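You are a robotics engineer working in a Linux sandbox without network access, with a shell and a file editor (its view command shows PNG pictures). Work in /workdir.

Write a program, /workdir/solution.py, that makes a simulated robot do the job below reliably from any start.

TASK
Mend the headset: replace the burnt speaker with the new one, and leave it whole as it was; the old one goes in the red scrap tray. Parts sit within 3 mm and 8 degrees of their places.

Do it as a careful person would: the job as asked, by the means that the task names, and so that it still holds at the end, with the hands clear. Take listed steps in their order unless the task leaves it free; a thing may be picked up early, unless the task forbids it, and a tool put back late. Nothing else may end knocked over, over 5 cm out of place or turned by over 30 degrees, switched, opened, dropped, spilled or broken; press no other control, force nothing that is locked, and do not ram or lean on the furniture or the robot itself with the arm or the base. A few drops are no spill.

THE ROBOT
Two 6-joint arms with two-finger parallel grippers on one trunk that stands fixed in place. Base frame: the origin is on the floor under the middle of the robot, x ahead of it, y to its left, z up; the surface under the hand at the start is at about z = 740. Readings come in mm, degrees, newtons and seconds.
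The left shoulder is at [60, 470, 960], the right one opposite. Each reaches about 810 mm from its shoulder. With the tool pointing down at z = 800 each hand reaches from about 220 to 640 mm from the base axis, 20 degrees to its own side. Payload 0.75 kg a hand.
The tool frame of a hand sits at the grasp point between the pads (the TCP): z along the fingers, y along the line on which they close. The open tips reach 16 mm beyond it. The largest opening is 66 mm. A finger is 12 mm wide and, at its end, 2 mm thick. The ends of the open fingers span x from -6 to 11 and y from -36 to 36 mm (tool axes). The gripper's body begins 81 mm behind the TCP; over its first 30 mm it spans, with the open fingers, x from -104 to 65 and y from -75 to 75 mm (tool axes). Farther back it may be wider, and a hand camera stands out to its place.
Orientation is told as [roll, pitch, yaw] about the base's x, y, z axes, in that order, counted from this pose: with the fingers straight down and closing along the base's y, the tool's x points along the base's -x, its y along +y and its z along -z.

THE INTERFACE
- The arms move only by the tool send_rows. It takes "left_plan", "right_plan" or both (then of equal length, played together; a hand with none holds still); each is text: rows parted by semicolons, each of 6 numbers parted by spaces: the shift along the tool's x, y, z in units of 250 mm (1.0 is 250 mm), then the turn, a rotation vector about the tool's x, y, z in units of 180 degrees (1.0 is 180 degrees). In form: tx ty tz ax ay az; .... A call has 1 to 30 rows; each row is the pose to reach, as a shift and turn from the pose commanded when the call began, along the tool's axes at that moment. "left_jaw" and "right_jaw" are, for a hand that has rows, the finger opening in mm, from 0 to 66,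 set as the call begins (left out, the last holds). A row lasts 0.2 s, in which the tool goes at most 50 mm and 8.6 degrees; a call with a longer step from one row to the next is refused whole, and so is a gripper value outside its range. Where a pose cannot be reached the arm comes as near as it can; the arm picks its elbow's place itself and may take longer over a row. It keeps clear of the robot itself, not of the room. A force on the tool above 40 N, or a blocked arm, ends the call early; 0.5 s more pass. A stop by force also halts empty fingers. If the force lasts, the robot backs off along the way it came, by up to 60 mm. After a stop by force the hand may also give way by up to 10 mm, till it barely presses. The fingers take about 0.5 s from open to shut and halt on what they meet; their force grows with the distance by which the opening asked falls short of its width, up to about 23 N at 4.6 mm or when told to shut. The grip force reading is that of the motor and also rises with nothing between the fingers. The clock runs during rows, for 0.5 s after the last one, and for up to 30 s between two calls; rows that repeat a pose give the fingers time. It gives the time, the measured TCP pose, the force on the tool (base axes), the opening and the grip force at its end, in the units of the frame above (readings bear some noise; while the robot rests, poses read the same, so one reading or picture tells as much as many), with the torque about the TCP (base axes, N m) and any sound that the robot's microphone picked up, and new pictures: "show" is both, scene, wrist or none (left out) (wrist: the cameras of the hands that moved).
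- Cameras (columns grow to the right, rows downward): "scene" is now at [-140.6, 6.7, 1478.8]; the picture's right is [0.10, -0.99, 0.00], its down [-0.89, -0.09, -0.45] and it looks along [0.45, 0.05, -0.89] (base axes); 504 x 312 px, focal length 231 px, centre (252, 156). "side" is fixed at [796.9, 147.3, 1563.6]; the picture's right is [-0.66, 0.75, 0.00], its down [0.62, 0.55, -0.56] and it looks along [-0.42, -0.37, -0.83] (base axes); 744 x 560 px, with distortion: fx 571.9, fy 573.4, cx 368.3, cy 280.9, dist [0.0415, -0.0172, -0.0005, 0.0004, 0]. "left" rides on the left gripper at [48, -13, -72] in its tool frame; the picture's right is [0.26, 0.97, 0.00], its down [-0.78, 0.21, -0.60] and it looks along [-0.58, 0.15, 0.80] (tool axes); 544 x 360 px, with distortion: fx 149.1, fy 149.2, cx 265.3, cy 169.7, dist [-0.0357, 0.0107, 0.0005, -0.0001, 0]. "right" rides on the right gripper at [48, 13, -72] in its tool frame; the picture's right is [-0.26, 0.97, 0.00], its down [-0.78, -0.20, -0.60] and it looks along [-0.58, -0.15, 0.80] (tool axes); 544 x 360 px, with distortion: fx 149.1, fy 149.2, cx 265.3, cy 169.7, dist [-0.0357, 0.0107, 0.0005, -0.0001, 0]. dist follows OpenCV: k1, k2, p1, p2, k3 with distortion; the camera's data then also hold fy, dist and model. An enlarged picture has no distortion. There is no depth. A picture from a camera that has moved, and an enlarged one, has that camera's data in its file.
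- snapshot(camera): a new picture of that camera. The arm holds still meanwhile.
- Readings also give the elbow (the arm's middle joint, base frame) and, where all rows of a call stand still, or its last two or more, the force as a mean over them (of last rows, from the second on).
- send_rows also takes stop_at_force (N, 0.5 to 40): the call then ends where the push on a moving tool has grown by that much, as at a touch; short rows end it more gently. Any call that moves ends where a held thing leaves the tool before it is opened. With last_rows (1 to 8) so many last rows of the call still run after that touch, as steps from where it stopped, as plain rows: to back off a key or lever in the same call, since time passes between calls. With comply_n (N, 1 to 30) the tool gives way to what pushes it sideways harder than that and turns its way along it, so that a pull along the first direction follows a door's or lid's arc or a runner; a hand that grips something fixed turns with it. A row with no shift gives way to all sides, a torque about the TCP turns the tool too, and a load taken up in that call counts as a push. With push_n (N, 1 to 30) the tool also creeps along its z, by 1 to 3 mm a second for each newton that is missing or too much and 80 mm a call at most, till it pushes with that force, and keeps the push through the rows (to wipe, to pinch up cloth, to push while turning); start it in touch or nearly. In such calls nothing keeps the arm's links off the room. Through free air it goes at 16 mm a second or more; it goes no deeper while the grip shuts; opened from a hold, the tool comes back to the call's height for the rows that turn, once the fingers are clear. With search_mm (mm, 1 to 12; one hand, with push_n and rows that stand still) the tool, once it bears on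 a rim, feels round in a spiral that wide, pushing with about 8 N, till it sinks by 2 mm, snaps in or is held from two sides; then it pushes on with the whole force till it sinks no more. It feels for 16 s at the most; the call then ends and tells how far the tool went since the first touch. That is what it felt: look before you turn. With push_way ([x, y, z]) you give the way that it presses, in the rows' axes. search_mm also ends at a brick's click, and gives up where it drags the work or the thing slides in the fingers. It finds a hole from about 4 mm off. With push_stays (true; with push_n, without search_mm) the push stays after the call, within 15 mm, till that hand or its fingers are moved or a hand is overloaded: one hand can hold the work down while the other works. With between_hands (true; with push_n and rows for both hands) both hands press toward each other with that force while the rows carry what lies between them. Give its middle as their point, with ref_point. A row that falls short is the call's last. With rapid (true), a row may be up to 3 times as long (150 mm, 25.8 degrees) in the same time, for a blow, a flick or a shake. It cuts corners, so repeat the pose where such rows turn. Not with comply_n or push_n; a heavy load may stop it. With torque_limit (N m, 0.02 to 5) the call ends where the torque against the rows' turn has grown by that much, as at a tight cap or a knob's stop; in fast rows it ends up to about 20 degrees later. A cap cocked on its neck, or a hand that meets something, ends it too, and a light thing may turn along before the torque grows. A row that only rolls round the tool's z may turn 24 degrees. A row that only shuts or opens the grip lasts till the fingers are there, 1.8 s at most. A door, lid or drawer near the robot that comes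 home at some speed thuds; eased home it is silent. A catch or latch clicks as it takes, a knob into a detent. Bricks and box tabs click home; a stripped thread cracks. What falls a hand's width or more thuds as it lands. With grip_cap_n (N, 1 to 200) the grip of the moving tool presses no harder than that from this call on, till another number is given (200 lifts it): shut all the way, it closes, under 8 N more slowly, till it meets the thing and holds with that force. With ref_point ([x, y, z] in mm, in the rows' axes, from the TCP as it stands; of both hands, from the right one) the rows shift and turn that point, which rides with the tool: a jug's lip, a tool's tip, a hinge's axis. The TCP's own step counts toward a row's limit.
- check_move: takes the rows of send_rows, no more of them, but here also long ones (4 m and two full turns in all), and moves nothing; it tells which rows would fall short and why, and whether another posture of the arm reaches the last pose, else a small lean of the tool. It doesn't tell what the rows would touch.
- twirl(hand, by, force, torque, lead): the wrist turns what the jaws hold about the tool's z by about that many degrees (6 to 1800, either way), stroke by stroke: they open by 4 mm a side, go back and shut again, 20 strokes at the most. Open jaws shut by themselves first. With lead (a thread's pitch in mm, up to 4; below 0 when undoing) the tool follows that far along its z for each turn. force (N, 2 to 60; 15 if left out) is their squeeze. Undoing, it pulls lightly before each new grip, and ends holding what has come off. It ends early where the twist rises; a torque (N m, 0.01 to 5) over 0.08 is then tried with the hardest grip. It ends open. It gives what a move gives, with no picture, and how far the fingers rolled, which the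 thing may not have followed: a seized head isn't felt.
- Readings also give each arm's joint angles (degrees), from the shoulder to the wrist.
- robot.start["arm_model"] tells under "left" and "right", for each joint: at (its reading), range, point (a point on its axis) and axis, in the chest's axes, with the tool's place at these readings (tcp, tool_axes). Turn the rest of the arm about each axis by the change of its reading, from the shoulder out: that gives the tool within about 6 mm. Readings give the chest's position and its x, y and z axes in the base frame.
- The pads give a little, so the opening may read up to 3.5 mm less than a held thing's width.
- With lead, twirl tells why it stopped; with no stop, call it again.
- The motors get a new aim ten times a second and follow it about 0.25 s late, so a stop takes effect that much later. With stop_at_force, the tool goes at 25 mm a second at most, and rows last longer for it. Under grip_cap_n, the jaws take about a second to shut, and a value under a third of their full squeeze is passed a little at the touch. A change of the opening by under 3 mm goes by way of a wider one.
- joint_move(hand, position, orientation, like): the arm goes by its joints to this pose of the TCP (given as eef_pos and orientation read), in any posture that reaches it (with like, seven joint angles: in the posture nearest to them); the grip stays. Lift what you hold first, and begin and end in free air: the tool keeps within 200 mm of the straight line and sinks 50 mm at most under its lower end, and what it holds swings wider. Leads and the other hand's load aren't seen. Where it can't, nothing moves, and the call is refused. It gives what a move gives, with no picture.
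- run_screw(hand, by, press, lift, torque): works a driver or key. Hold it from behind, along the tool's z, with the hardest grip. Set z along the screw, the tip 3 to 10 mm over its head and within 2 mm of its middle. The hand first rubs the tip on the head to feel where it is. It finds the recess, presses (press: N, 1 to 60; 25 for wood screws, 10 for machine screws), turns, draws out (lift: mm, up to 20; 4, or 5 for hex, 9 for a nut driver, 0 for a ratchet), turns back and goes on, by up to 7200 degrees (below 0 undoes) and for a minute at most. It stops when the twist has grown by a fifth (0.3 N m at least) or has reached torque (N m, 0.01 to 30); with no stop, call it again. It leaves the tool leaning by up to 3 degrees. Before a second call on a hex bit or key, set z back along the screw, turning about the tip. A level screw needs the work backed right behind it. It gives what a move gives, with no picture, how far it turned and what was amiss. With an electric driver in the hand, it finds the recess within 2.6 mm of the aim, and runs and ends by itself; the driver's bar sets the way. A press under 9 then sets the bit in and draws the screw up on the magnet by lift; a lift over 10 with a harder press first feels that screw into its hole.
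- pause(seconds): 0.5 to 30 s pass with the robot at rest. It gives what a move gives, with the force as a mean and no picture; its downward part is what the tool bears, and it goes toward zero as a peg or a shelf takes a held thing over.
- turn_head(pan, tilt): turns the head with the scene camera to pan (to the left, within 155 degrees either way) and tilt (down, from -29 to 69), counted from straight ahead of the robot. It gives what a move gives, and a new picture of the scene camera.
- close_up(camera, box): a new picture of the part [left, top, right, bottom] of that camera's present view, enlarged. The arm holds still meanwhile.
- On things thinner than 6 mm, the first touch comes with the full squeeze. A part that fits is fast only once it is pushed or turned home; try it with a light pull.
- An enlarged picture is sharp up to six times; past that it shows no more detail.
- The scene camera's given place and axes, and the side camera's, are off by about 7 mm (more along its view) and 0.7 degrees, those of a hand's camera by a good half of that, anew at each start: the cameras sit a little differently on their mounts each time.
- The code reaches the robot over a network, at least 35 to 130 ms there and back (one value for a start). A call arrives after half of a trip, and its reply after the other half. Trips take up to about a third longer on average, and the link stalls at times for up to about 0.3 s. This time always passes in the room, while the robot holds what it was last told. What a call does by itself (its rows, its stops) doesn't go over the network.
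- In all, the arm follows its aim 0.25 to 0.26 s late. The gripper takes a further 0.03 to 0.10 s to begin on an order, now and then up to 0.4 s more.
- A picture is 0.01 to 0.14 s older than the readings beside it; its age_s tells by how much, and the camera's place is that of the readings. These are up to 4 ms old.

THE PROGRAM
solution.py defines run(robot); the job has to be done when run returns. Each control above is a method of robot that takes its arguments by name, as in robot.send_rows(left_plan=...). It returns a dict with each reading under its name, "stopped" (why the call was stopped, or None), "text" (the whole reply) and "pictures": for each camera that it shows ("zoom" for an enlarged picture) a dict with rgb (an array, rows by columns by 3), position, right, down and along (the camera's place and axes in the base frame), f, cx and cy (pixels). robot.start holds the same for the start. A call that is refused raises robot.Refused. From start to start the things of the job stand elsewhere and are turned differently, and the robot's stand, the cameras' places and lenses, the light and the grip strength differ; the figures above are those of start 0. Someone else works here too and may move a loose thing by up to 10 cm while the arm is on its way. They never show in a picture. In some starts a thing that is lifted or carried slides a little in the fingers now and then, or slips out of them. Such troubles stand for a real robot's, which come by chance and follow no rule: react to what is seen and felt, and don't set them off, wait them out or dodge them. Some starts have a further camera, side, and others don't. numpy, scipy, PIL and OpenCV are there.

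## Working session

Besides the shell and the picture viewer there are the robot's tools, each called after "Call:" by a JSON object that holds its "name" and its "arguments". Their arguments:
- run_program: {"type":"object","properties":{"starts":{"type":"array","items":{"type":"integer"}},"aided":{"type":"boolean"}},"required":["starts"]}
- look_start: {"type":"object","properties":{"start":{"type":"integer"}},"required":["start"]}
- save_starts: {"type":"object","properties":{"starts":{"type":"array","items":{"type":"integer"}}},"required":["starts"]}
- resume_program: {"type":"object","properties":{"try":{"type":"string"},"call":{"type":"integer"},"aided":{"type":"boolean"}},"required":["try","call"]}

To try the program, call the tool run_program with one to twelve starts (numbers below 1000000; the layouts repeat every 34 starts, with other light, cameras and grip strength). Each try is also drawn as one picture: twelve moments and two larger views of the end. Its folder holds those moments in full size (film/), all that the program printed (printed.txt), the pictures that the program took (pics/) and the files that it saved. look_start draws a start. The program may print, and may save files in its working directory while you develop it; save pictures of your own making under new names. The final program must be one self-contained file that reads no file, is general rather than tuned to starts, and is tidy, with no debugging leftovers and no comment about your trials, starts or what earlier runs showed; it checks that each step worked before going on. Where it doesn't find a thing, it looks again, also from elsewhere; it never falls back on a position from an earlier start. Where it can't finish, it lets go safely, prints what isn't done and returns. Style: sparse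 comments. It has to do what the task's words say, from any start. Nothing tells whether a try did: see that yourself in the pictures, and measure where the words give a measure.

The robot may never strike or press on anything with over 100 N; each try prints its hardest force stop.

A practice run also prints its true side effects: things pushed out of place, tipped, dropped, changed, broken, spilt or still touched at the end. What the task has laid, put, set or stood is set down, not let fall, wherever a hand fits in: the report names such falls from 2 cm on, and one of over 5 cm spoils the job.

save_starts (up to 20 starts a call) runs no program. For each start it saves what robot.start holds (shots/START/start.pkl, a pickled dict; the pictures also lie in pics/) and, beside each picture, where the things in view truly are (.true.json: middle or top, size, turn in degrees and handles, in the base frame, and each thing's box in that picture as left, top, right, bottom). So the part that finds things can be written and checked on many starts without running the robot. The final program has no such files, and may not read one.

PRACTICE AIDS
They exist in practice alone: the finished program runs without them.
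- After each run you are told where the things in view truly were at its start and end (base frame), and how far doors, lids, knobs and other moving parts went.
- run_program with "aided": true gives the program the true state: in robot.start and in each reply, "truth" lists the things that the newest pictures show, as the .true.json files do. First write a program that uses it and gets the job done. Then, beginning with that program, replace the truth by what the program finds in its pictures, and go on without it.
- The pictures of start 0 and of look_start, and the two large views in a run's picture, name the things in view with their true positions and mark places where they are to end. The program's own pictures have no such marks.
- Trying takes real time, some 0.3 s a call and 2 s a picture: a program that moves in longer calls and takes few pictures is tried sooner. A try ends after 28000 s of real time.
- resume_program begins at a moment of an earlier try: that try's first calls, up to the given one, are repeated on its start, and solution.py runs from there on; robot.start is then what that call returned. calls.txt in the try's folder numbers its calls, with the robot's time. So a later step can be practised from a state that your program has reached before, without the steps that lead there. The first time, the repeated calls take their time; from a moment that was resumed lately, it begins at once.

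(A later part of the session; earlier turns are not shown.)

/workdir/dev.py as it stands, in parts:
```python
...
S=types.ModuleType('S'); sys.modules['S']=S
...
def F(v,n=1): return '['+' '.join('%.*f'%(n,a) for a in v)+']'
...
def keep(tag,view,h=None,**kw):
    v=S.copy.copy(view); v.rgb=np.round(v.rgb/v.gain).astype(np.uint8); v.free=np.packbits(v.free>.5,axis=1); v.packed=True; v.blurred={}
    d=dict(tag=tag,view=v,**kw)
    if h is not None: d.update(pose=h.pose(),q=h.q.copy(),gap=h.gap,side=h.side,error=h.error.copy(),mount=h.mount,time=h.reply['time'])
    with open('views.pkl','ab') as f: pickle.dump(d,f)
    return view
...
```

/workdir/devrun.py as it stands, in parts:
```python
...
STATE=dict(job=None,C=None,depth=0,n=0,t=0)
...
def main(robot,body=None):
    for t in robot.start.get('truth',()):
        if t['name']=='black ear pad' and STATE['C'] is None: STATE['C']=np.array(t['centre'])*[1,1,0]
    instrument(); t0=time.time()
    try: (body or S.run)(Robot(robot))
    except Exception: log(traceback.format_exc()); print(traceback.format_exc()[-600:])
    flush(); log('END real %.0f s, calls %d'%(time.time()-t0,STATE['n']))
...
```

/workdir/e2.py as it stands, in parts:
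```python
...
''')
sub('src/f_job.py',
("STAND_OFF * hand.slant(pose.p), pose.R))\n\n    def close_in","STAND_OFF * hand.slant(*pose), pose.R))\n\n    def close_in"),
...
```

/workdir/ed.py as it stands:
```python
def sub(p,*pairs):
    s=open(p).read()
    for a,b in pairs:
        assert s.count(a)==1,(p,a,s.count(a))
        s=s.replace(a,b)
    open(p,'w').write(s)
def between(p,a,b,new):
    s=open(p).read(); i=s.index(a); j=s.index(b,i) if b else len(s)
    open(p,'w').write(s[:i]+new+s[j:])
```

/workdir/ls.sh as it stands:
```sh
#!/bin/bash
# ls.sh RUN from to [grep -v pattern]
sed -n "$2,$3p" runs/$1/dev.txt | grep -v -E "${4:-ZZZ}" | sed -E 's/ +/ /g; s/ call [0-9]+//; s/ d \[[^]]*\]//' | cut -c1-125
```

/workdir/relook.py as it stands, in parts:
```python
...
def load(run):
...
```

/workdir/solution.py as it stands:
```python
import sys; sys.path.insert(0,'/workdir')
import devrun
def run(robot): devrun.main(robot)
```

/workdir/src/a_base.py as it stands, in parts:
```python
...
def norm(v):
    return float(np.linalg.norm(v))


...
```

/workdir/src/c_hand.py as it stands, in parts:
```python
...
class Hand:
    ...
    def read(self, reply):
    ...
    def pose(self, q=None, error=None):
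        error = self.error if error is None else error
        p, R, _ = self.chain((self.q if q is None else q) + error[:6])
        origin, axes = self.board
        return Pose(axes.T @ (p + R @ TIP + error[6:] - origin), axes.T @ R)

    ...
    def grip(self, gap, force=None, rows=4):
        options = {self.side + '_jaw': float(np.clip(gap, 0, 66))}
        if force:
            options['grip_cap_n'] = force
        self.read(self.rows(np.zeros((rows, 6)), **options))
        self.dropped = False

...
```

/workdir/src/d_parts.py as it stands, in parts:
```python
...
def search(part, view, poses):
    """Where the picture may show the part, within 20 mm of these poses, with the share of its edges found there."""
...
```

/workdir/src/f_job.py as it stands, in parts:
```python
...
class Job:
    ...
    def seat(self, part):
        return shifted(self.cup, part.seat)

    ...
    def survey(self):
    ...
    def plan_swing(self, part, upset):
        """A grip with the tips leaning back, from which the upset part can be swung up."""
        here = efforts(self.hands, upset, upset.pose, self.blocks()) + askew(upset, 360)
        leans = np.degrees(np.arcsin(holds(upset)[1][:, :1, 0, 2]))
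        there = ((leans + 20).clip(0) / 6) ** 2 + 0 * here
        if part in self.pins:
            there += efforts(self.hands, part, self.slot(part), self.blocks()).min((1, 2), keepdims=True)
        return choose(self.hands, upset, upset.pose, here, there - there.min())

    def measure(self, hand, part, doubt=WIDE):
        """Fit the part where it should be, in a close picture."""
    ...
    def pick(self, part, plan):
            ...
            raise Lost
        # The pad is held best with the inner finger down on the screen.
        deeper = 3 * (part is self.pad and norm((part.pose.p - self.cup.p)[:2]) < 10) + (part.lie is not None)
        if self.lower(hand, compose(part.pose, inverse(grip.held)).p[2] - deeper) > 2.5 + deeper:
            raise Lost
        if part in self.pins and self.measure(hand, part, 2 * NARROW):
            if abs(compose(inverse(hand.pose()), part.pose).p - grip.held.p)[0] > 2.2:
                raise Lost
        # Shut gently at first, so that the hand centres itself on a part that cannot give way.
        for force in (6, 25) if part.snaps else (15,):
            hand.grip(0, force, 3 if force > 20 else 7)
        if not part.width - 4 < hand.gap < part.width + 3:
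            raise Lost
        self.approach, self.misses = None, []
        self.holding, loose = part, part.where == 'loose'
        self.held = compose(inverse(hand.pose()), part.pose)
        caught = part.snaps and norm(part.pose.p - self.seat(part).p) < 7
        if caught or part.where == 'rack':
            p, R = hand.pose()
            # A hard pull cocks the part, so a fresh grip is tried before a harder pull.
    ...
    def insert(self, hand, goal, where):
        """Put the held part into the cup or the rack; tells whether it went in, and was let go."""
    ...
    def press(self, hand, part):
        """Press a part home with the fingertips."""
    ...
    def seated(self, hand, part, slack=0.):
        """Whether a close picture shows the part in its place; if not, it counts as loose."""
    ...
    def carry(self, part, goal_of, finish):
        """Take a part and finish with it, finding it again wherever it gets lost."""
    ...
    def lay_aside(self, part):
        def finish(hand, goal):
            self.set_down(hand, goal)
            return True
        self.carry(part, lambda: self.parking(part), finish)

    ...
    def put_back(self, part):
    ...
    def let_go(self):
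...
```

```bash
cd /workdir && cat > snd2.py <<'E'
import sys,glob,re
for f in sorted(glob.glob('runs/0[45]*_start*/dev.txt')):
    L=open(f).read().split('\n'); I=[i for i,l in enumerate(L) if 'CARRY ear pad' in l]
    if len(I)<2: continue
    out=[]; T=L[I[1]:]
    for i,l in enumerate(T):
        if 'PRESS' in l: out.append('PRESS')
        if 'INSERT' in l: out.append('INS')
        if 'heard' in l:
            nx=T[i+1].split(); w=l.split('heard:')[1].strip().replace('snap','S').replace('pop','P')
            d=re.search(r' f([-\d.]+)',T[i+1]); z=re.search(r'at \[.* ([\d.]+)\]',T[i+1])
            out.append(w+'('+(nx[1] if nx[1]=='grip' else nx[1]+' '+nx[2])+(' f'+d.group(1) if d else '')+(' z'+z.group(1) if z else '')+')')
        if 'SEATED' in l:
            m=re.search(r'TRUE (\[.*?\] t\d+)',l); out.append(m.group(1) if m else '')
    print(f.split('/')[1].replace('_start',':'),' '.join(out))
E
python3 snd2.py; n=1850;  ./ls.sh 052_start204 $((n-30)) $((n+12)) "zoom|look|CRADLE|work ->"
```

```text
044:12 INS PRESS S(l go f1.0)
044:2 INS S(l glide z786.3)
045:0 INS S(r glide z785.8)
045:1 INS S(r glide z783.7)
045:13 INS S(l glide z787.2)
045:5 INS PRESS S(l go f1.5) P(l go f0.0)
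045:7 INS PRESS S(l go f0.8)
046:11 INS S(r glide z784.4) [1 1 782] t1
046:12 INS S(l glide z786.6) P(grip) [1 2 782] t0
046:16 INS S(l glide z786.3) P(grip) [0 2 782] t1
046:2 INS S(l glide z785.9) [1 1 782] t1
046:24 INS S(l glide z786.0) [1 1 782] t1
046:27 INS PRESS S(l go f1.0) P(l go f0.0) [1 2 783] t0
046:3 INS S(l glide z785.5) [1 1 782] t1
046:31 INS S(l glide z786.8) [1 1 782] t1
046:8 INS PRESS S(r go f7.3) [1 2 782] t0
050:140 INS S(l glide z787.1) P(grip) [1 1 782] t1
050:141 INS S(l glide z785.5) [1 1 782] t0
050:142 INS S(l glide z791.1) P(grip) [1 2 782] t0
050:145 INS INS S(l glide z786.2) P(grip) [2 2 782] t1
050:146 INS S(l glide z785.8) [0 1 782] t1
050:147 INS PRESS S(r go f9.8) [0 1 782] t1
050:150 INS S(l glide z786.4) [5 -17 782] t2
050:155 INS S(l glide z784.6) [1 2 782] t0
050:157 INS S(l glide z784.6) P(grip) [1 1 782] t1
051:115 INS S(l glide z786.5) [1 1 782] t1
051:136 INS S(r glide z785.3) [-3 3 782] t1
051:151 INS S(l glide z785.2) P(grip) [1 1 782] t1
051:161 INS S(l glide z786.0) [1 1 782] t1
051:164 INS S(l glide z785.0) [1 1 782] t1
051:165 INS S(l glide z785.0) P(grip) [1 1 782] t1
051:166 INS S(l glide z786.1) P(grip) [2 2 783] t0
051:170 INS S(r glide z785.5) [1 2 782] t0
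051:181 INS S(r glide z784.3) P(grip) [2 2 782] t0
052:204 INS PRESS S(r go f9.9) P(r go) [1 1 782] t1
052:205 INS S(r glide z783.7) [1 1 782] t1
052:209 INS S(l glide z786.1) P(grip) [1 2 782] t1
052:215 INS S(r glide z785.3) [2 2 782] t1
052:216 INS S(l glide z785.8) [1 1 782] t1
052:220 INS S(l glide z784.8) P(grip) [1 1 782] t1
052:222 INS PRESS S(l go f23.3) P(l go f0.0) [2 -1 784] t1
052:227 INS S(l glide z785.4) P(grip) [1 1 782] t1
052:230 INS S(l glide z785.5) P(grip) [0 1 782] t1
052:231 INS S(l glide z786.1) P(grip) [1 2 782] t0
052:235 INS S(l glide z785.6) P(grip) [1 1 782] t1
052:236 INS S(l glide z785.8) P(grip) [1 1 782] t1
 976.3 r glide [0.0 0.0 -2.5] miss [-0.1 -0.0 -0.2] at [16.2 -31.5 802.6] 
 977.1 r glide [0.0 0.0 -2.5] miss [-0.7 -1.0 -0.9] at [15.5 -32.5 799.3] 
 977.9 r glide [0.0 0.0 -2.3] miss [0.4 0.4 1.3] at [15.9 -32.1 798.3] 
 978.7 r glide [0.0 0.0 -2.7] miss [0.3 0.3 0.2] at [16.2 -31.8 795.8] 
 979.5 r glide [0.0 0.0 -2.7] miss [-0.1 0.0 0.3] at [16.1 -31.7 793.4] 
 980.2 r glide [0.0 0.0 -1.9] miss [-0.3 -0.7 -1.0] at [15.8 -32.4 790.4] 
 981.0 r glide [0.0 0.0 -2.8] miss [0.5 0.6 0.6] at [16.3 -31.8 788.2] 
 981.0 lowered, short 0.6
 982.6 grip 29 -> 29.5
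 984.1 r go [16.2 -32.0 792.5] miss [0.5 0.1 1.0] 
 985.0 r go [16.2 -32.0 812.5] miss [0.2 -0.2 0.6] 
 985.0 PRESS ['ear pad']
 985.9 r go [2.0 7.6 828.6] miss [-2.5 1.4 -0.1] 
 987.5 grip 66 -> 66.1
 987.5 CLOSE_IN
 988.3 r go [2.0 7.6 828.6] miss [-0.2 0.4 0.4] 
 989.1 r go [2.6 4.9 819.6] miss [-0.4 1.0 0.5] 
 989.9 r glide [0.8 -2.8 -6.5] miss [-0.8 0.2 -0.5] at [2.2 3.3 813.1] 
 990.6 r glide [1.1 -1.6 -4.5] miss [-0.0 -0.4 -0.1] at [3.3 1.3 808.5] 
 991.4 r glide [0.0 0.0 -3.0] miss [0.3 -0.1 0.4] at [3.5 1.2 805.9] 
 992.2 r glide [0.0 0.0 -3.2] miss [0.3 0.0 -0.6] at [3.8 1.3 802.1] 
 993.1 r glide [0.0 0.0 -2.5] miss [-0.0 -0.5 0.7] at [3.8 0.7 800.3] 
 993.1 lowered, short 0.7
 993.1 work -1 24
 993.9 r go [3.3 1.7 798.5] miss [1.0 -0.2 0.7] f1.0 F[-4 -4 4]
 994.7 r go [3.3 1.7 797.5] miss [1.0 -0.1 1.8] f1.7 F[1 1 2]
 995.4 r go [3.3 1.7 797.5] miss [1.0 -0.1 1.4] f3.5 F[0 2 9]
 996.2 r go [3.3 1.7 797.0] miss [0.7 -0.2 1.4] f4.9 F[0 -2 14]
 997.0 r go [3.3 1.7 796.6] miss [0.7 -0.3 1.9] f6.3 F[-2 -2 12]
 997.8 r go [3.3 1.7 796.7] miss [0.8 -0.1 1.7] f8.2 F[-1 -1 14]
 998.6 !! heard: snap
 998.6 r go [3.3 1.7 796.6] miss [0.8 -0.6 1.6] f9.9 F[2 1 17]
 999.4 r go [3.3 1.7 798.2] miss [0.7 -0.7 0.7] f0.0 
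1001.0 !! heard: pop
1001.0 r go [4.0 1.0 804.9] miss [0.2 -0.2 0.3] 
1001.8 r go [4.0 1.0 816.9] miss [0.1 -0.2 0.3] 
1004.5 grip 32 -> 32.1
1004.5 fit PAD_ON_CUP [-0.0 -0.5 783.6] t[0.2 0.1] y-1.0 q0.67
1004.5 SEATED True [-0.5 -0.3 785.9] t[-0.3 -0.3] y-1.0 TRUE [1 1 782] t1 y-91.0 cup [-0.4 -0.4 772.9] t[-0.3 -0.3] y-1.0 per
1004.5 LET GO
```

```bash
cd /workdir && cat > exp_pad.py <<'E'
import sys; sys.path.insert(0,'/workdir')
import devrun, numpy as np
from devrun import S, L, F
def last(h):
    w=[x for x in h.heard.replace(',',' ').replace('heard:',' ').split() if x in('snap','pop')]
    return w[-1] if w else None
def body(robot):
    job=S.Job(robot); devrun.STATE['cap']=420
    job.survey()
    def wait(h,tag,s=2):
        h.read(robot.pause(seconds=s)); L('WAITED',tag,F(h.pose().p),F(h.reply[h.side+'_contact_force']),F(h.reply[h.side+'_moment'],2))
    rel=job.release
    def release(h,p): wait(h,'gripped'); rel(h,p)
    job.release=release
    def finish(h,goal):
        job.insert(h,goal,'cup'); wait(h,'clear',1); job.seated(h,job.pad)
        for k in range(3):
            if last(h)=='snap': break
            job.press(h,job.pad); wait(h,'pressed',1); job.seated(h,job.pad)
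        L('RESULT',last(h)); job.pad.where='cup'; job.pad.tugs=0
        return True
    for cycle in range(3):
        job.carry(job.pad,lambda:job.seat(job.pad),finish)
    job.let_go()
def run(robot): devrun.main(robot,body)
E
cp exp_pad.py solution.py
```

```text
(no output)
```

Call:
{"name": "run_program", "arguments": {"starts": [209,220,227,230,231,205], "aided": true}}

```text
start 209: the program ran to its end; ended at 201 s after 215 calls; force stops 0; side effects: none; picture: runs/053_start209/film.png
truly, at the start (base frame, mm): new speaker middle [393.0, -310.0, 749.0], turned 56.0 degrees; red dust screen middle [423.0, 20.0, 777.0], turned -90.0 degrees; black ear pad middle [423.0, 20.0, 780.0], turned -90.0 degrees; scrap top [487.0, -238.0, 755.0], turned -90.0 degrees; blue project board middle [452.0, 2.0, 765.0], turned -90.0 degrees; black headset middle [482.0, -49.0, 772.0], turned -90.0 degrees; red scrap tray middle [487.0, -238.0, 760.0], turned -90.0 degrees; headset leaflet middle [734.0, -16.0, 873.0], turned -92.0 degrees; green t-shirt middle [619.0, -472.0, 773.0]; yellow basket middle [632.0, -466.0, 770.0], turned -90.0 degrees; blue t-shirt middle [619.0, 464.0, 773.0]
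truly, at the end (base frame, mm): new speaker middle [393.0, -310.0, 749.0], turned 56.0 degrees; blue speaker plate middle [422.0, 20.0, 775.0], turned -90.0 degrees; white pin middle [446.0, -3.0, 771.0], turned -90.0 degrees; white pin middle [446.0, 44.0, 771.0], turned -90.0 degrees; white pin middle [400.0, 44.0, 772.0], turned -90.0 degrees; red dust screen middle [422.0, 20.0, 779.0], turned -90.0 degrees; black ear pad middle [423.0, 20.0, 782.0], turned -91.0 degrees; scrap top [487.0, -238.0, 755.0], turned -90.0 degrees; red scrap tray middle [487.0, -238.0, 760.0], turned -90.0 degrees; blue t-shirt middle [619.0, 464.0, 773.0]; green t-shirt middle [619.0, -472.0, 773.0]; cream basket middle [632.0, 470.0, 770.0], turned -90.0 degrees; yellow basket middle [632.0, -466.0, 770.0], turned -90.0 degrees; black headset middle [482.0, -49.0, 773.0], turned -90.0 degrees

start 220: the program ran to its end; ended at 283 s after 298 calls; force stops 0; side effects: none; picture: runs/053_start220/film.png
truly, at the start (base frame, mm): new speaker middle [339.0, -309.0, 752.0], turned -15.0 degrees; red dust screen middle [423.0, 20.0, 777.0], turned -90.0 degrees; black ear pad middle [423.0, 20.0, 780.0], turned -90.0 degrees; scrap top [469.0, -246.0, 755.0], turned 99.0 degrees; red scrap tray middle [469.0, -246.0, 760.0], turned 99.0 degrees; black headset middle [482.0, -49.0, 772.0], turned -90.0 degrees; blue project board middle [452.0, 2.0, 765.0], turned -90.0 degrees; green t-shirt middle [619.0, -472.0, 773.0]; yellow basket middle [632.0, -466.0, 770.0], turned -90.0 degrees
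truly, at the end (base frame, mm): new speaker middle [339.0, -309.0, 752.0], turned -15.0 degrees; blue speaker plate middle [422.0, 20.0, 773.0], turned -90.0 degrees; white pin middle [446.0, -4.0, 769.0], turned -90.0 degrees; white pin middle [446.0, 43.0, 769.0], turned -90.0 degrees; white pin middle [399.0, 43.0, 769.0], turned -90.0 degrees; red dust screen middle [422.0, 20.0, 777.0], turned -91.0 degrees; black ear pad middle [422.0, 20.0, 780.0], turned -90.0 degrees; scrap top [469.0, -246.0, 755.0], turned 99.0 degrees; red scrap tray middle [469.0, -246.0, 760.0], turned 99.0 degrees; green t-shirt middle [619.0, -472.0, 773.0]; blue t-shirt middle [619.0, 464.0, 773.0]; yellow basket middle [632.0, -466.0, 770.0], turned -90.0 degrees; cream basket middle [632.0, 470.0, 770.0], turned -90.0 degrees; black headset middle [482.0, -49.0, 772.0], turned -90.0 degrees

start 227: the program ran to its end; ended at 215 s after 214 calls; force stops 0; side effects: none; picture: runs/053_start227/film.png
truly, at the start (base frame, mm): new speaker middle [300.0, 47.0, 754.0], turned -161.0 degrees; red dust screen middle [423.0, 20.0, 777.0], turned -90.0 degrees; black ear pad middle [423.0, 20.0, 780.0], turned -90.0 degrees; scrap top [414.0, -285.0, 755.0], turned -127.0 degrees; red scrap tray middle [414.0, -285.0, 760.0], turned -127.0 degrees; black headset middle [482.0, -49.0, 772.0], turned -90.0 degrees; blue project board middle [452.0, 2.0, 765.0], turned -90.0 degrees; green t-shirt middle [620.0, -472.0, 773.0]
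truly, at the end (base frame, mm): new speaker middle [299.0, 47.0, 754.0], turned -160.0 degrees; blue speaker plate middle [423.0, 21.0, 775.0], turned -90.0 degrees; white pin middle [446.0, -3.0, 771.0], turned -90.0 degrees; white pin middle [400.0, 44.0, 771.0], turned -90.0 degrees; white pin middle [400.0, -2.0, 771.0], turned -90.0 degrees; red dust screen middle [423.0, 21.0, 779.0], turned -88.0 degrees; black ear pad middle [423.0, 21.0, 782.0], turned -84.0 degrees; scrap top [414.0, -285.0, 755.0], turned -127.0 degrees; red scrap tray middle [414.0, -285.0, 760.0], turned -127.0 degrees; green t-shirt middle [620.0, -472.0, 773.0]; blue t-shirt middle [619.0, 464.0, 773.0]; yellow basket middle [632.0, -466.0, 770.0], turned -90.0 degrees; cream basket middle [632.0, 470.0, 770.0], turned -90.0 degrees; black headset middle [482.0, -49.0, 774.0], turned -90.0 degrees

start 230: the program ran to its end; ended at 181 s after 184 calls; force stops 0; side effects: none; picture: runs/053_start230/film.png
truly, at the start (base frame, mm): new speaker middle [299.0, -30.0, 754.0], turned -157.0 degrees; red dust screen middle [423.0, 20.0, 777.0], turned -90.0 degrees; black ear pad middle [423.0, 20.0, 780.0], turned -90.0 degrees; scrap top [435.0, -248.0, 755.0], turned -175.0 degrees; black headset middle [482.0, -49.0, 772.0], turned -90.0 degrees; red scrap tray middle [435.0, -248.0, 760.0], turned -175.0 degrees; blue project board middle [452.0, 2.0, 765.0], turned -90.0 degrees; headset leaflet middle [789.0, -57.0, 873.0], turned -99.0 degrees; green t-shirt middle [620.0, -472.0, 773.0]
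truly, at the end (base frame, mm): new speaker middle [298.0, -30.0, 753.0], turned -158.0 degrees; blue speaker plate middle [424.0, 21.0, 775.0], turned -91.0 degrees; white pin middle [447.0, 44.0, 771.0], turned -91.0 degrees; white pin middle [401.0, 45.0, 771.0], turned -91.0 degrees; red dust screen middle [424.0, 21.0, 779.0], turned -87.0 degrees; black ear pad middle [423.0, 21.0, 782.0], turned -90.0 degrees; scrap top [435.0, -248.0, 755.0], turned -175.0 degrees; red scrap tray middle [435.0, -248.0, 760.0], turned -175.0 degrees; blue t-shirt middle [619.0, 464.0, 773.0]; green t-shirt middle [620.0, -472.0, 773.0]; cream basket middle [632.0, 470.0, 770.0], turned -90.0 degrees; yellow basket middle [632.0, -466.0, 770.0], turned -90.0 degrees; black headset middle [482.0, -49.0, 774.0], turned -91.0 degrees

start 231: the program ran to its end; ended at 232 s after 236 calls; force stops 0; side effects: none; picture: runs/053_start231/film.png
truly, at the start (base frame, mm): new speaker middle [281.0, -236.0, 747.0], turned 175.0 degrees; red dust screen middle [423.0, 20.0, 777.0], turned -90.0 degrees; black ear pad middle [423.0, 20.0, 780.0], turned -90.0 degrees; scrap top [471.0, -250.0, 755.0], turned 21.0 degrees; red scrap tray middle [471.0, -250.0, 760.0], turned 21.0 degrees; blue project board middle [452.0, 2.0, 765.0], turned -90.0 degrees; black headset middle [482.0, -49.0, 772.0], turned -90.0 degrees; green t-shirt middle [619.0, -472.0, 773.0]; yellow basket middle [632.0, -466.0, 770.0], turned -90.0 degrees; headset leaflet middle [750.0, -36.0, 873.0], turned -87.0 degrees
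truly, at the end (base frame, mm): new speaker middle [281.0, -236.0, 747.0], turned 175.0 degrees; blue speaker plate middle [423.0, 21.0, 775.0], turned -91.0 degrees; white pin middle [447.0, 44.0, 771.0], turned -91.0 degrees; white pin middle [400.0, 45.0, 771.0], turned -91.0 degrees; red dust screen middle [423.0, 21.0, 779.0], turned -87.0 degrees; black ear pad middle [423.0, 21.0, 782.0], turned -90.0 degrees; scrap top [471.0, -250.0, 755.0], turned 21.0 degrees; red scrap tray middle [471.0, -250.0, 760.0], turned 21.0 degrees; blue t-shirt middle [619.0, 464.0, 773.0]; green t-shirt middle [619.0, -472.0, 773.0]; cream basket middle [632.0, 470.0, 770.0], turned -90.0 degrees; yellow basket middle [632.0, -466.0, 770.0], turned -90.0 degrees; black headset middle [482.0, -49.0, 774.0], turned -91.0 degrees

start 205: the program ran to its end; ended at 210 s after 212 calls; force stops 0; side effects: none; picture: runs/053_start205/film.png
truly, at the start (base frame, mm): new speaker middle [307.0, -356.0, 753.0], turned -93.0 degrees; red dust screen middle [373.0, -30.0, 777.0], turned -90.0 degrees; black ear pad middle [373.0, -30.0, 780.0], turned -90.0 degrees; scrap top [437.0, -288.0, 755.0], turned -90.0 degrees; red scrap tray middle [437.0, -288.0, 760.0], turned -90.0 degrees; black headset middle [432.0, -99.0, 772.0], turned -90.0 degrees; blue project board middle [402.0, -48.0, 765.0], turned -90.0 degrees; headset leaflet middle [698.0, -122.0, 873.0], turned -87.0 degrees; green t-shirt middle [570.0, -522.0, 773.0]; yellow basket middle [582.0, -516.0, 770.0], turned -90.0 degrees
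truly, at the end (base frame, mm): new speaker middle [307.0, -357.0, 753.0], turned -93.0 degrees; blue speaker plate middle [373.0, -30.0, 773.0], turned -90.0 degrees; white pin middle [396.0, -53.0, 769.0], turned -90.0 degrees; red dust screen middle [373.0, -30.0, 777.0], turned -89.0 degrees; black ear pad middle [373.0, -30.0, 780.0], turned -87.0 degrees; scrap top [437.0, -288.0, 755.0], turned -90.0 degrees; red scrap tray middle [437.0, -288.0, 760.0], turned -90.0 degrees; blue t-shirt middle [569.0, 414.0, 773.0]; green t-shirt middle [570.0, -522.0, 773.0]; cream basket middle [582.0, 420.0, 770.0], turned -90.0 degrees; yellow basket middle [582.0, -516.0, 770.0], turned -90.0 degrees; black headset middle [432.0, -99.0, 772.0], turned -90.0 degrees
```

```bash
cd /workdir && cat > snd3.py <<'E'
import sys,glob,re
for f in sorted(glob.glob('runs/%s_start*/dev.txt'%sys.argv[1])):
    T=open(f).read().split('\n'); out=[]
    for i,l in enumerate(T):
        if 'CARRY' in l: out.append('\n   '+l.split('CARRY')[1].split(' call')[0][-3:]+':')
        for k in('PRESS','INSERT','raised'):
            if k in l: out.append(k[:3])
        if 'heard' in l:
            nx=T[i+1].split(); w=l.split('heard:')[1].strip().replace('snap','S').replace('pop','P')
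            d=re.search(r' f([-\d.]+)',T[i+1]); z=re.search(r'at \[.* ([\d.]+)\]',T[i+1])
            out.append(w+'('+(' '.join(nx[1:3]) if nx[1] in('grip','WAITED') else nx[2] if len(nx)>2 else '')+(' f'+d.group(1) if d else '')+(' z'+z.group(1) if z else '')+')')
        if 'SEATED' in l:
            m=re.search(r'TRUE (\[.*?\] t\d+)',l); out.append(m.group(1) if m else '')
        if 'RESULT' in l: out.append('=> '+l.split('RESULT ')[1])
    print(f.split('/')[1].replace('_start',':'),' '.join(out))
E
python3 snd3.py 053
```

```text
053:205 
   pad: P(go f-1.0) INS [0 0 781] t0 PRE S(go f1.0) [0 0 780] t0 => snap 
   pad: P(go f-1.0) INS [0 0 781] t0 PRE S(go f0.2) [0 0 780] t0 => snap 
   pad: P(grip 0) INS [0 0 781] t0 PRE S(go f1.2) [0 0 780] t0 => snap
053:209 
   pad: P(grip 0) S(grip 0) INS P(go) [0 0 781] t0 PRE S(go f1.8) [0 0 780] t0 => snap 
   pad: P(go f-1.0) INS [0 0 781] t0 PRE S(go f3.0) [0 0 780] t0 => snap 
   pad: P(go f-10.3) INS S(WAITED gripped) [0 0 782] t1 => snap
053:220 
   pad: P(go f-1.0) INS [0 0 781] t0 PRE S(glide z794.6) [0 0 780] t0 => snap 
   pad: P(go f-1.0) INS [0 -1 781] t0 PRE S(go f2.2) [-1 0 780] t0 => snap 
   pad: P(go f-1.9) INS [-1 3 782] t1 PRE [-1 2 782] t1 PRE [-1 0 781] t0 PRE S(go f1.4) [-1 0 780] t0 => snap
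053:227 
   pad: P(go f-10.2) INS S(glide z783.6) [0 0 782] t1 => snap 
   pad: P(grip 0) S(grip 0) INS P(go) S(WAITED gripped) [0 0 782] t1 => snap 
   pad: P(go f-8.7) INS [0 1 783] t1 PRE S(go f1.8) [0 1 782] t1 => snap
053:230 
   pad: rai P(grip 0) S(grip 0) INS P(go) S(glide z785.3) [0 1 782] t1 => snap 
   pad: P(grip 0) S(grip 0) INS P(go) S(glide z784.7) [0 1 782] t1 => snap 
   pad: P(grip 0) S(grip 0) INS P(go) S(glide z784.2) [0 1 782] t1 => snap
053:231 
   pad: rai rai P(grip 0) S(grip 0) INS P(go) S(glide z784.5) [0 1 782] t1 => snap 
   pad: P(grip 0) S(grip 0) INS P(go) S(WAITED gripped) [0 1 782] t1 => snap 
   pad: P(grip 0) S(grip 0) INS P(go) S(glide z787.0) [0 1 782] t1 => snap
```

```bash
cd /workdir && cat > t_scr.py <<'E'
from dev import *
import re
for f in sorted(glob.glob('runs/05[012]_start*/dev.txt')):
    T=open(f).read().split('\n'); I=[i for i,l in enumerate(T) if 'CARRY ear pad' in l]
    if len(I)<2: continue
    snd=''.join('S' if 'snap' in l else 'P' for l in T[I[1]:] if 'heard' in l)
    t0=float(T[I[1]].split()[0]); out=[]
    with open(f.replace('dev.txt','views.pkl'),'rb') as g:
        V=[]
        while True:
            try: d=pickle.load(g)
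            except EOFError: break
            V.append((d['time'],d['truth']))
    def get(tr,k): return [t for t in tr if k in t[0] and S.norm(t[1][:2]-[0,0])<45]
    before=[tr for t,tr in V if t<=t0+.1 and get(tr,'screen')][-1]; after=V[-1][1]
    s=lambda tr,k:' '.join('%s t%s y%d'%(F(t[1],0),t[2],t[3]) for t in get(tr,k))
    print(f.split('/')[1].replace('_start',':'),'%-3s'%snd,'scr',s(before,'screen'),'->',s(after,'screen'),'| pad',s(after,'pad'),'| plate',s(before,'plate'),'>',s(after,'plate'))
E
python3 t_scr.py
```

```text
050:140 SP  scr [1 1 779] t1 y-91 -> [1 1 779] t1 y-91 | pad [1 1 782] t1 y-93 | plate [1 1 775] t1 y-91 > [1 1 775] t1 y-91
050:141 S   scr [1 1 779] t0 y-92 -> [1 1 779] t0 y-92 | pad [1 1 782] t0 y-93 | plate [1 1 775] t0 y-91 > [1 1 775] t0 y-91
050:142 SP  scr [1 2 779] t0 y-90 -> [1 2 779] t0 y-90 | pad [1 2 782] t0 y-95 | plate [1 2 775] t0 y-91 > [1 2 775] t0 y-91
050:145 SP  scr [1 2 779] t0 y-91 -> [1 1 779] t0 y-91 | pad [2 2 782] t1 y-95 | plate [1 2 775] t0 y-91 > [1 1 775] t0 y-91
050:146 S   scr [0 2 779] t1 y-90 -> [0 1 779] t1 y-90 | pad [0 1 782] t1 y-94 | plate [0 2 775] t1 y-91 > [0 1 775] t1 y-91
050:147 S   scr [0 1 779] t1 y-94 -> [0 1 779] t1 y-94 | pad [0 1 782] t1 y-91 | plate [0 1 775] t1 y-91 > [0 1 775] t1 y-91
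050:150 S   scr [5 -17 778] t2 y-20 -> [5 -18 778] t2 y-20 | pad [5 -17 782] t2 y-95 | plate [5 -17 775] t2 y-90 > [5 -18 775] t2 y-90
050:155 S   scr [1 2 779] t0 y-90 -> [1 1 779] t0 y-90 | pad [1 2 782] t0 y-93 | plate [1 2 775] t0 y-91 > [1 1 775] t0 y-91
050:157 SP  scr [0 1 779] t1 y-90 -> [1 1 778] t1 y-90 | pad [1 1 782] t1 y-92 | plate [1 1 775] t1 y-91 > [1 1 775] t1 y-91
051:115 S   scr [1 1 779] t1 y-92 -> [1 1 779] t1 y-92 | pad [1 1 782] t1 y-94 | plate [1 1 775] t1 y-91 > [1 1 775] t1 y-91
051:136 S   scr [-3 3 779] t1 y-90 -> [-3 3 779] t1 y-90 | pad [-3 3 782] t1 y-88 | plate [-3 3 775] t1 y-90 > [-3 3 775] t1 y-90
051:151 SP  scr [1 1 779] t1 y-92 -> [1 1 779] t1 y-92 | pad [1 1 782] t1 y-92 | plate [1 1 775] t1 y-91 > [1 1 775] t1 y-91
051:161 S   scr [1 2 779] t0 y-92 -> [1 1 779] t1 y-92 | pad [1 1 782] t1 y-92 | plate [1 2 775] t0 y-91 > [1 1 775] t1 y-91
051:164 S   scr [1 1 779] t1 y-90 -> [1 1 779] t1 y-91 | pad [1 1 782] t1 y-94 | plate [1 1 775] t1 y-91 > [1 1 775] t1 y-91
051:165 SP  scr [1 1 779] t1 y-98 -> [1 1 779] t1 y-98 | pad [1 1 782] t1 y-97 | plate [1 1 775] t1 y-91 > [1 1 775] t1 y-91
051:166 SP  scr [2 1 779] t0 y-92 -> [2 2 779] t0 y-92 | pad [2 2 783] t0 y-93 | plate [2 1 775] t0 y-92 > [2 2 775] t0 y-92
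051:170 S   scr [2 2 779] t0 y-91 -> [2 2 779] t0 y-91 | pad [1 2 782] t0 y-90 | plate [2 2 775] t0 y-91 > [2 2 775] t0 y-91
051:181 SP  scr [2 1 779] t0 y-91 -> [1 2 779] t0 y-91 | pad [2 2 782] t0 y-89 | plate [2 1 775] t0 y-91 > [1 2 775] t0 y-91
052:204 SP  scr [1 1 780] t1 y-90 -> [1 1 779] t1 y-90 | pad [1 1 782] t1 y-91 | plate [1 1 776] t1 y-91 > [1 1 775] t1 y-91
052:205 S   scr [1 1 779] t1 y-91 -> [1 2 779] t1 y-91 | pad [1 1 782] t1 y-88 | plate [1 1 775] t1 y-91 > [1 2 775] t1 y-91
052:209 SP  scr [1 2 779] t0 y-91 -> [1 2 779] t0 y-91 | pad [1 2 782] t1 y-94 | plate [1 2 775] t0 y-91 > [1 2 775] t0 y-91
052:215 S   scr [1 2 779] t1 y-91 -> [1 2 779] t1 y-91 | pad [2 2 782] t1 y-95 | plate [1 2 775] t1 y-92 > [1 2 775] t1 y-91
052:216 S   scr [0 1 779] t1 y-91 -> [0 1 779] t1 y-91 | pad [1 1 782] t1 y-92 | plate [0 2 775] t1 y-91 > [0 1 775] t1 y-91
052:220 SP  scr [1 1 779] t1 y-92 -> [1 1 779] t1 y-92 | pad [1 1 782] t1 y-96 | plate [1 1 775] t1 y-91 > [1 1 775] t1 y-91
052:222 SP  scr [1 1 779] t1 y-89 -> [1 1 779] t0 y-89 | pad [2 -1 784] t1 y-94 | plate [1 1 775] t1 y-91 > [1 1 775] t0 y-91
052:227 SP  scr [1 1 779] t1 y-91 -> [1 1 778] t1 y-91 | pad [1 1 782] t1 y-95 | plate [1 1 775] t1 y-91 > [1 1 775] t1 y-91
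052:230 SP  scr [0 2 779] t1 y-95 -> [0 1 779] t1 y-96 | pad [0 1 782] t1 y-93 | plate [0 2 775] t1 y-91 > [0 2 775] t1 y-91
052:231 SP  scr [1 2 779] t0 y-91 -> [1 1 779] t0 y-91 | pad [1 2 782] t0 y-95 | plate [1 2 775] t0 y-91 > [1 2 775] t0 y-91
052:235 SP  scr [1 1 779] t0 y-91 -> [1 1 779] t0 y-91 | pad [1 1 782] t1 y-95 | plate [1 1 775] t0 y-91 > [1 1 775] t0 y-91
052:236 SP  scr [1 1 779] t1 y-89 -> [1 1 779] t1 y-89 | pad [1 1 782] t1 y-92 | plate [1 1 775] t1 y-91 > [1 1 775] t1 y-91
```

```bash
cd /workdir && python3 - <<'E'
from ed import *
sub('src/f_job.py',
("""        # Shut gently at first, so that the hand centres itself on a part that cannot give way.
        for force in (6, 25) if part.snaps else (15,):
            hand.grip(0, force, 3 if force > 20 else 7)
""","""        if part in self.pins:
            # A pin in its hole cannot give way, so the hand must centre itself on it first.
            hand.grip(0, 6)
        hand.grip(0, 25 if part.snaps else 15, 7)
"""))
E
cat > exp_pad.py <<'E'
import sys; sys.path.insert(0,'/workdir')
import devrun, numpy as np
from devrun import S, L, F
def last(h):
    w=[x for x in h.heard.replace(',',' ').replace('heard:',' ').split() if x in('snap','pop')]
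    return w[-1] if w else None
def body(robot):
    job=S.Job(robot); devrun.STATE['cap']=520
    job.survey()
    for cycle in range(2):
        job.pad.tugs=job.screen.tugs=0
        job.lay_aside(job.pad); job.lay_aside(job.screen); job.put_back(job.screen); job.put_back(job.pad)
        h=[h for h in job.hands if h.out][0]
        if last(h)!='snap':
            for p in (job.screen,job.pad): job.press(h,p)
            job.seated(h,job.pad)
    job.let_go()
def run(robot): devrun.main(robot,body)
E
sed -i "s/for k in('PRESS','INSERT','raised'):/if 'PRESS' in l: out.append('PRESS'+l.split()[-1][:3])\n        for k in('INSERT','raised'):/" snd3.py; cp exp_pad.py solution.py
```

```text
(no output)
```

Call:
{"name": "run_program", "arguments": {"starts": [209,220,227,230,235,236]}}

```text
start 209: the program ran to its end; ended at 333 s after 397 calls; force stops 0; side effects: none; picture: runs/054_start209/film.png
truly, at the start (base frame, mm): new speaker middle [393.0, -310.0, 749.0], turned 56.0 degrees; red dust screen middle [423.0, 20.0, 777.0], turned -90.0 degrees; black ear pad middle [423.0, 20.0, 780.0], turned -90.0 degrees; scrap top [487.0, -238.0, 755.0], turned -90.0 degrees; blue project board middle [452.0, 2.0, 765.0], turned -90.0 degrees; black headset middle [482.0, -49.0, 772.0], turned -90.0 degrees; red scrap tray middle [487.0, -238.0, 760.0], turned -90.0 degrees; headset leaflet middle [734.0, -16.0, 873.0], turned -92.0 degrees; green t-shirt middle [619.0, -472.0, 773.0]; yellow basket middle [632.0, -466.0, 770.0], turned -90.0 degrees; blue t-shirt middle [619.0, 464.0, 773.0]
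truly, at the end (base frame, mm): new speaker middle [393.0, -310.0, 749.0], turned 56.0 degrees; blue speaker plate middle [423.0, 19.0, 775.0], turned -90.0 degrees; white pin middle [446.0, -3.0, 771.0], turned -90.0 degrees; white pin middle [446.0, 43.0, 772.0], turned -90.0 degrees; red dust screen middle [423.0, 19.0, 779.0], turned -91.0 degrees; black ear pad middle [423.0, 20.0, 782.0], turned -99.0 degrees; scrap top [487.0, -238.0, 755.0], turned -90.0 degrees; red scrap tray middle [487.0, -238.0, 760.0], turned -90.0 degrees; blue t-shirt middle [619.0, 464.0, 773.0]; green t-shirt middle [619.0, -472.0, 773.0]; cream basket middle [632.0, 470.0, 770.0], turned -90.0 degrees; yellow basket middle [632.0, -466.0, 770.0], turned -90.0 degrees; black headset middle [482.0, -49.0, 773.0], turned -90.0 degrees

start 220: the program ran to its end; ended at 289 s after 335 calls; force stops 0; side effects: none; picture: runs/054_start220/film.png
truly, at the start (base frame, mm): new speaker middle [339.0, -309.0, 752.0], turned -15.0 degrees; red dust screen middle [423.0, 20.0, 777.0], turned -90.0 degrees; black ear pad middle [423.0, 20.0, 780.0], turned -90.0 degrees; scrap top [469.0, -246.0, 755.0], turned 99.0 degrees; red scrap tray middle [469.0, -246.0, 760.0], turned 99.0 degrees; black headset middle [482.0, -49.0, 772.0], turned -90.0 degrees; blue project board middle [452.0, 2.0, 765.0], turned -90.0 degrees; green t-shirt middle [619.0, -472.0, 773.0]; yellow basket middle [632.0, -466.0, 770.0], turned -90.0 degrees
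truly, at the end (base frame, mm): new speaker middle [339.0, -309.0, 752.0], turned -15.0 degrees; blue speaker plate middle [423.0, 20.0, 775.0], turned -90.0 degrees; white pin middle [446.0, -3.0, 771.0], turned -90.0 degrees; white pin middle [400.0, -3.0, 771.0], turned -90.0 degrees; red dust screen middle [423.0, 20.0, 779.0], turned -90.0 degrees; black ear pad middle [423.0, 20.0, 782.0], turned -96.0 degrees; scrap top [469.0, -246.0, 755.0], turned 99.0 degrees; red scrap tray middle [469.0, -246.0, 760.0], turned 99.0 degrees; green t-shirt middle [619.0, -472.0, 773.0]; blue t-shirt middle [619.0, 464.0, 773.0]; yellow basket middle [632.0, -466.0, 770.0], turned -90.0 degrees; cream basket middle [632.0, 470.0, 770.0], turned -90.0 degrees; black headset middle [482.0, -49.0, 773.0], turned -90.0 degrees

start 227: the program ran to its end; ended at 484 s after 507 calls; force stops 0; side effects: none; picture: runs/054_start227/film.png
truly, at the start (base frame, mm): new speaker middle [300.0, 47.0, 754.0], turned -161.0 degrees; red dust screen middle [423.0, 20.0, 777.0], turned -90.0 degrees; black ear pad middle [423.0, 20.0, 780.0], turned -90.0 degrees; scrap top [414.0, -285.0, 755.0], turned -127.0 degrees; red scrap tray middle [414.0, -285.0, 760.0], turned -127.0 degrees; black headset middle [482.0, -49.0, 772.0], turned -90.0 degrees; blue project board middle [452.0, 2.0, 765.0], turned -90.0 degrees; green t-shirt middle [620.0, -472.0, 773.0]
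truly, at the end (base frame, mm): new speaker middle [299.0, 47.0, 754.0], turned -160.0 degrees; blue speaker plate middle [423.0, 20.0, 773.0], turned -90.0 degrees; white pin middle [446.0, -3.0, 769.0], turned -90.0 degrees; white pin middle [446.0, 43.0, 769.0], turned -90.0 degrees; red dust screen middle [423.0, 20.0, 777.0], turned -95.0 degrees; black ear pad middle [423.0, 20.0, 780.0], turned -88.0 degrees; scrap top [414.0, -285.0, 755.0], turned -127.0 degrees; red scrap tray middle [414.0, -285.0, 760.0], turned -127.0 degrees; green t-shirt middle [620.0, -472.0, 773.0]; blue t-shirt middle [619.0, 464.0, 773.0]; yellow basket middle [632.0, -466.0, 770.0], turned -90.0 degrees; cream basket middle [632.0, 470.0, 770.0], turned -90.0 degrees; black headset middle [482.0, -49.0, 772.0], turned -90.0 degrees

start 230: the program ran to its end; ended at 280 s after 336 calls; force stops 0; side effects: none; picture: runs/054_start230/film.png
truly, at the start (base frame, mm): new speaker middle [299.0, -30.0, 754.0], turned -157.0 degrees; red dust screen middle [423.0, 20.0, 777.0], turned -90.0 degrees; black ear pad middle [423.0, 20.0, 780.0], turned -90.0 degrees; scrap top [435.0, -248.0, 755.0], turned -175.0 degrees; black headset middle [482.0, -49.0, 772.0], turned -90.0 degrees; red scrap tray middle [435.0, -248.0, 760.0], turned -175.0 degrees; blue project board middle [452.0, 2.0, 765.0], turned -90.0 degrees; headset leaflet middle [789.0, -57.0, 873.0], turned -99.0 degrees; green t-shirt middle [620.0, -472.0, 773.0]
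truly, at the end (base frame, mm): new speaker middle [299.0, -30.0, 753.0], turned -157.0 degrees; blue speaker plate middle [423.0, 20.0, 773.0], turned -90.0 degrees; white pin middle [446.0, -3.0, 769.0], turned -90.0 degrees; white pin middle [446.0, 43.0, 769.0], turned -90.0 degrees; white pin middle [399.0, -3.0, 769.0], turned -90.0 degrees; red dust screen middle [423.0, 20.0, 777.0], turned -90.0 degrees; black ear pad middle [423.0, 20.0, 780.0], turned -98.0 degrees; scrap top [435.0, -248.0, 755.0], turned -175.0 degrees; red scrap tray middle [435.0, -248.0, 760.0], turned -175.0 degrees; blue t-shirt middle [619.0, 464.0, 773.0]; green t-shirt middle [620.0, -472.0, 773.0]; cream basket middle [632.0, 470.0, 770.0], turned -90.0 degrees; yellow basket middle [632.0, -466.0, 770.0], turned -90.0 degrees; black headset middle [482.0, -49.0, 772.0], turned -90.0 degrees

start 235: the program ran to its end; ended at 349 s after 380 calls; force stops 0; side effects: none; picture: runs/054_start235/film.png
truly, at the start (base frame, mm): new speaker middle [308.0, -225.0, 758.0], turned 162.0 degrees; red dust screen middle [423.0, 20.0, 777.0], turned -90.0 degrees; black ear pad middle [423.0, 20.0, 780.0], turned -90.0 degrees; scrap top [371.0, -321.0, 752.0], turned 68.0 degrees; red scrap tray middle [371.0, -322.0, 757.0], turned 68.0 degrees; blue project board middle [452.0, 2.0, 765.0], turned -90.0 degrees; black headset middle [482.0, -49.0, 772.0], turned -90.0 degrees
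truly, at the end (base frame, mm): new speaker middle [308.0, -225.0, 758.0], turned 162.0 degrees; blue speaker plate middle [423.0, 20.0, 775.0], turned -90.0 degrees; white pin middle [446.0, -3.0, 771.0], turned -90.0 degrees; white pin middle [446.0, 44.0, 772.0], turned -90.0 degrees; white pin middle [400.0, 44.0, 772.0], turned -90.0 degrees; red dust screen middle [423.0, 20.0, 779.0], turned -90.0 degrees; black ear pad middle [423.0, 20.0, 783.0], turned -100.0 degrees; scrap top [371.0, -322.0, 752.0], turned 69.0 degrees; red scrap tray middle [371.0, -322.0, 757.0], turned 69.0 degrees; green t-shirt middle [620.0, -472.0, 773.0]; blue t-shirt middle [619.0, 464.0, 773.0]; yellow basket middle [632.0, -466.0, 770.0], turned -90.0 degrees; cream basket middle [632.0, 470.0, 770.0], turned -90.0 degrees; black headset middle [482.0, -49.0, 773.0], turned -90.0 degrees

start 236: the program ran to its end; ended at 343 s after 383 calls; force stops 0; side effects: none; picture: runs/054_start236/film.png
truly, at the start (base frame, mm): new speaker middle [297.0, -135.0, 753.0], turned 58.0 degrees; red dust screen middle [423.0, 20.0, 777.0], turned -90.0 degrees; black ear pad middle [423.0, 20.0, 780.0], turned -90.0 degrees; scrap top [487.0, -238.0, 755.0], turned -90.0 degrees; blue project board middle [452.0, 2.0, 765.0], turned -90.0 degrees; black headset middle [482.0, -49.0, 772.0], turned -90.0 degrees; red scrap tray middle [487.0, -238.0, 760.0], turned -90.0 degrees
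truly, at the end (base frame, mm): new speaker middle [296.0, -135.0, 752.0], turned 58.0 degrees; blue speaker plate middle [423.0, 21.0, 775.0], turned -90.0 degrees; white pin middle [446.0, -3.0, 771.0], turned -90.0 degrees; white pin middle [447.0, 44.0, 772.0], turned -91.0 degrees; white pin middle [400.0, -2.0, 771.0], turned -90.0 degrees; red dust screen middle [423.0, 21.0, 779.0], turned -90.0 degrees; black ear pad middle [423.0, 20.0, 782.0], turned -99.0 degrees; scrap top [487.0, -238.0, 755.0], turned -90.0 degrees; red scrap tray middle [487.0, -238.0, 760.0], turned -90.0 degrees; green t-shirt middle [619.0, -472.0, 773.0]; blue t-shirt middle [619.0, 464.0, 773.0]; yellow basket middle [632.0, -466.0, 770.0], turned -90.0 degrees; cream basket middle [632.0, 470.0, 770.0], turned -90.0 degrees; black headset middle [482.0, -49.0, 773.0], turned -90.0 degrees
```

```bash
cd /workdir && python3 snd3.py 054 | tr -d '\n' | sed -E 's/054:/\n/g; s/ +/ /g'; echo
```

```text
209 pad: P(go f-1.0) een: P(go f-4.6) een: INS S(glide z774.4) pad: INS PRESSpad S(go f2.7) pad: rai P(go f-9.5) een: P(go f-2.9) een: INS S(glide z777.6) pad: INS S(glide z785.4) 
220 pad: P(go f-5.7) een: P(go f-2.6) een: INS S(glide z777.4) pad: INS S(glide z784.8) pad: P(go f-8.0) een: P(go f-6.1) een: INS S(glide z776.6) pad: INS S(glide z786.3) 
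227 pad: P(go f-2.7) een: P(go f-5.0) een: INS S(glide z777.3) pad: INS PRESSpad pad: INS PRESSpad S(go f10.1) pad: P(go f-6.4) een: P(go f-5.0) een: INS S(glide z776.3) pad: INS PRESSpad S(glide z794.8) 
230 pad: P(go f-5.2) een: P(go f-7.8) een: INS S(glide z775.7) pad: INS S(glide z782.4) pad: P(go f-5.9) een: P(go f-8.1) een: INS S(go f1.0) pad: INS S(glide z782.9) 
235 pad: P(go f-5.6) een: P(go f-3.6) een: INS S(glide z777.0) pad: INS rai rai INS S(glide z787.4) pad: P(go f-7.8) een: P(go f-6.8) een: INS S(glide z777.1) pad: INS S(glide z786.3) 
236 pad: rai P(go f-10.6) een: P(go f-3.7) een: INS S(glide z777.6) pad: INS PRESSpad S(go f2.6) pad: P(go f-1.0) een: P(go f-5.1) een: INS S(glide z776.7) pad: INS S(glide z787.2) 
```

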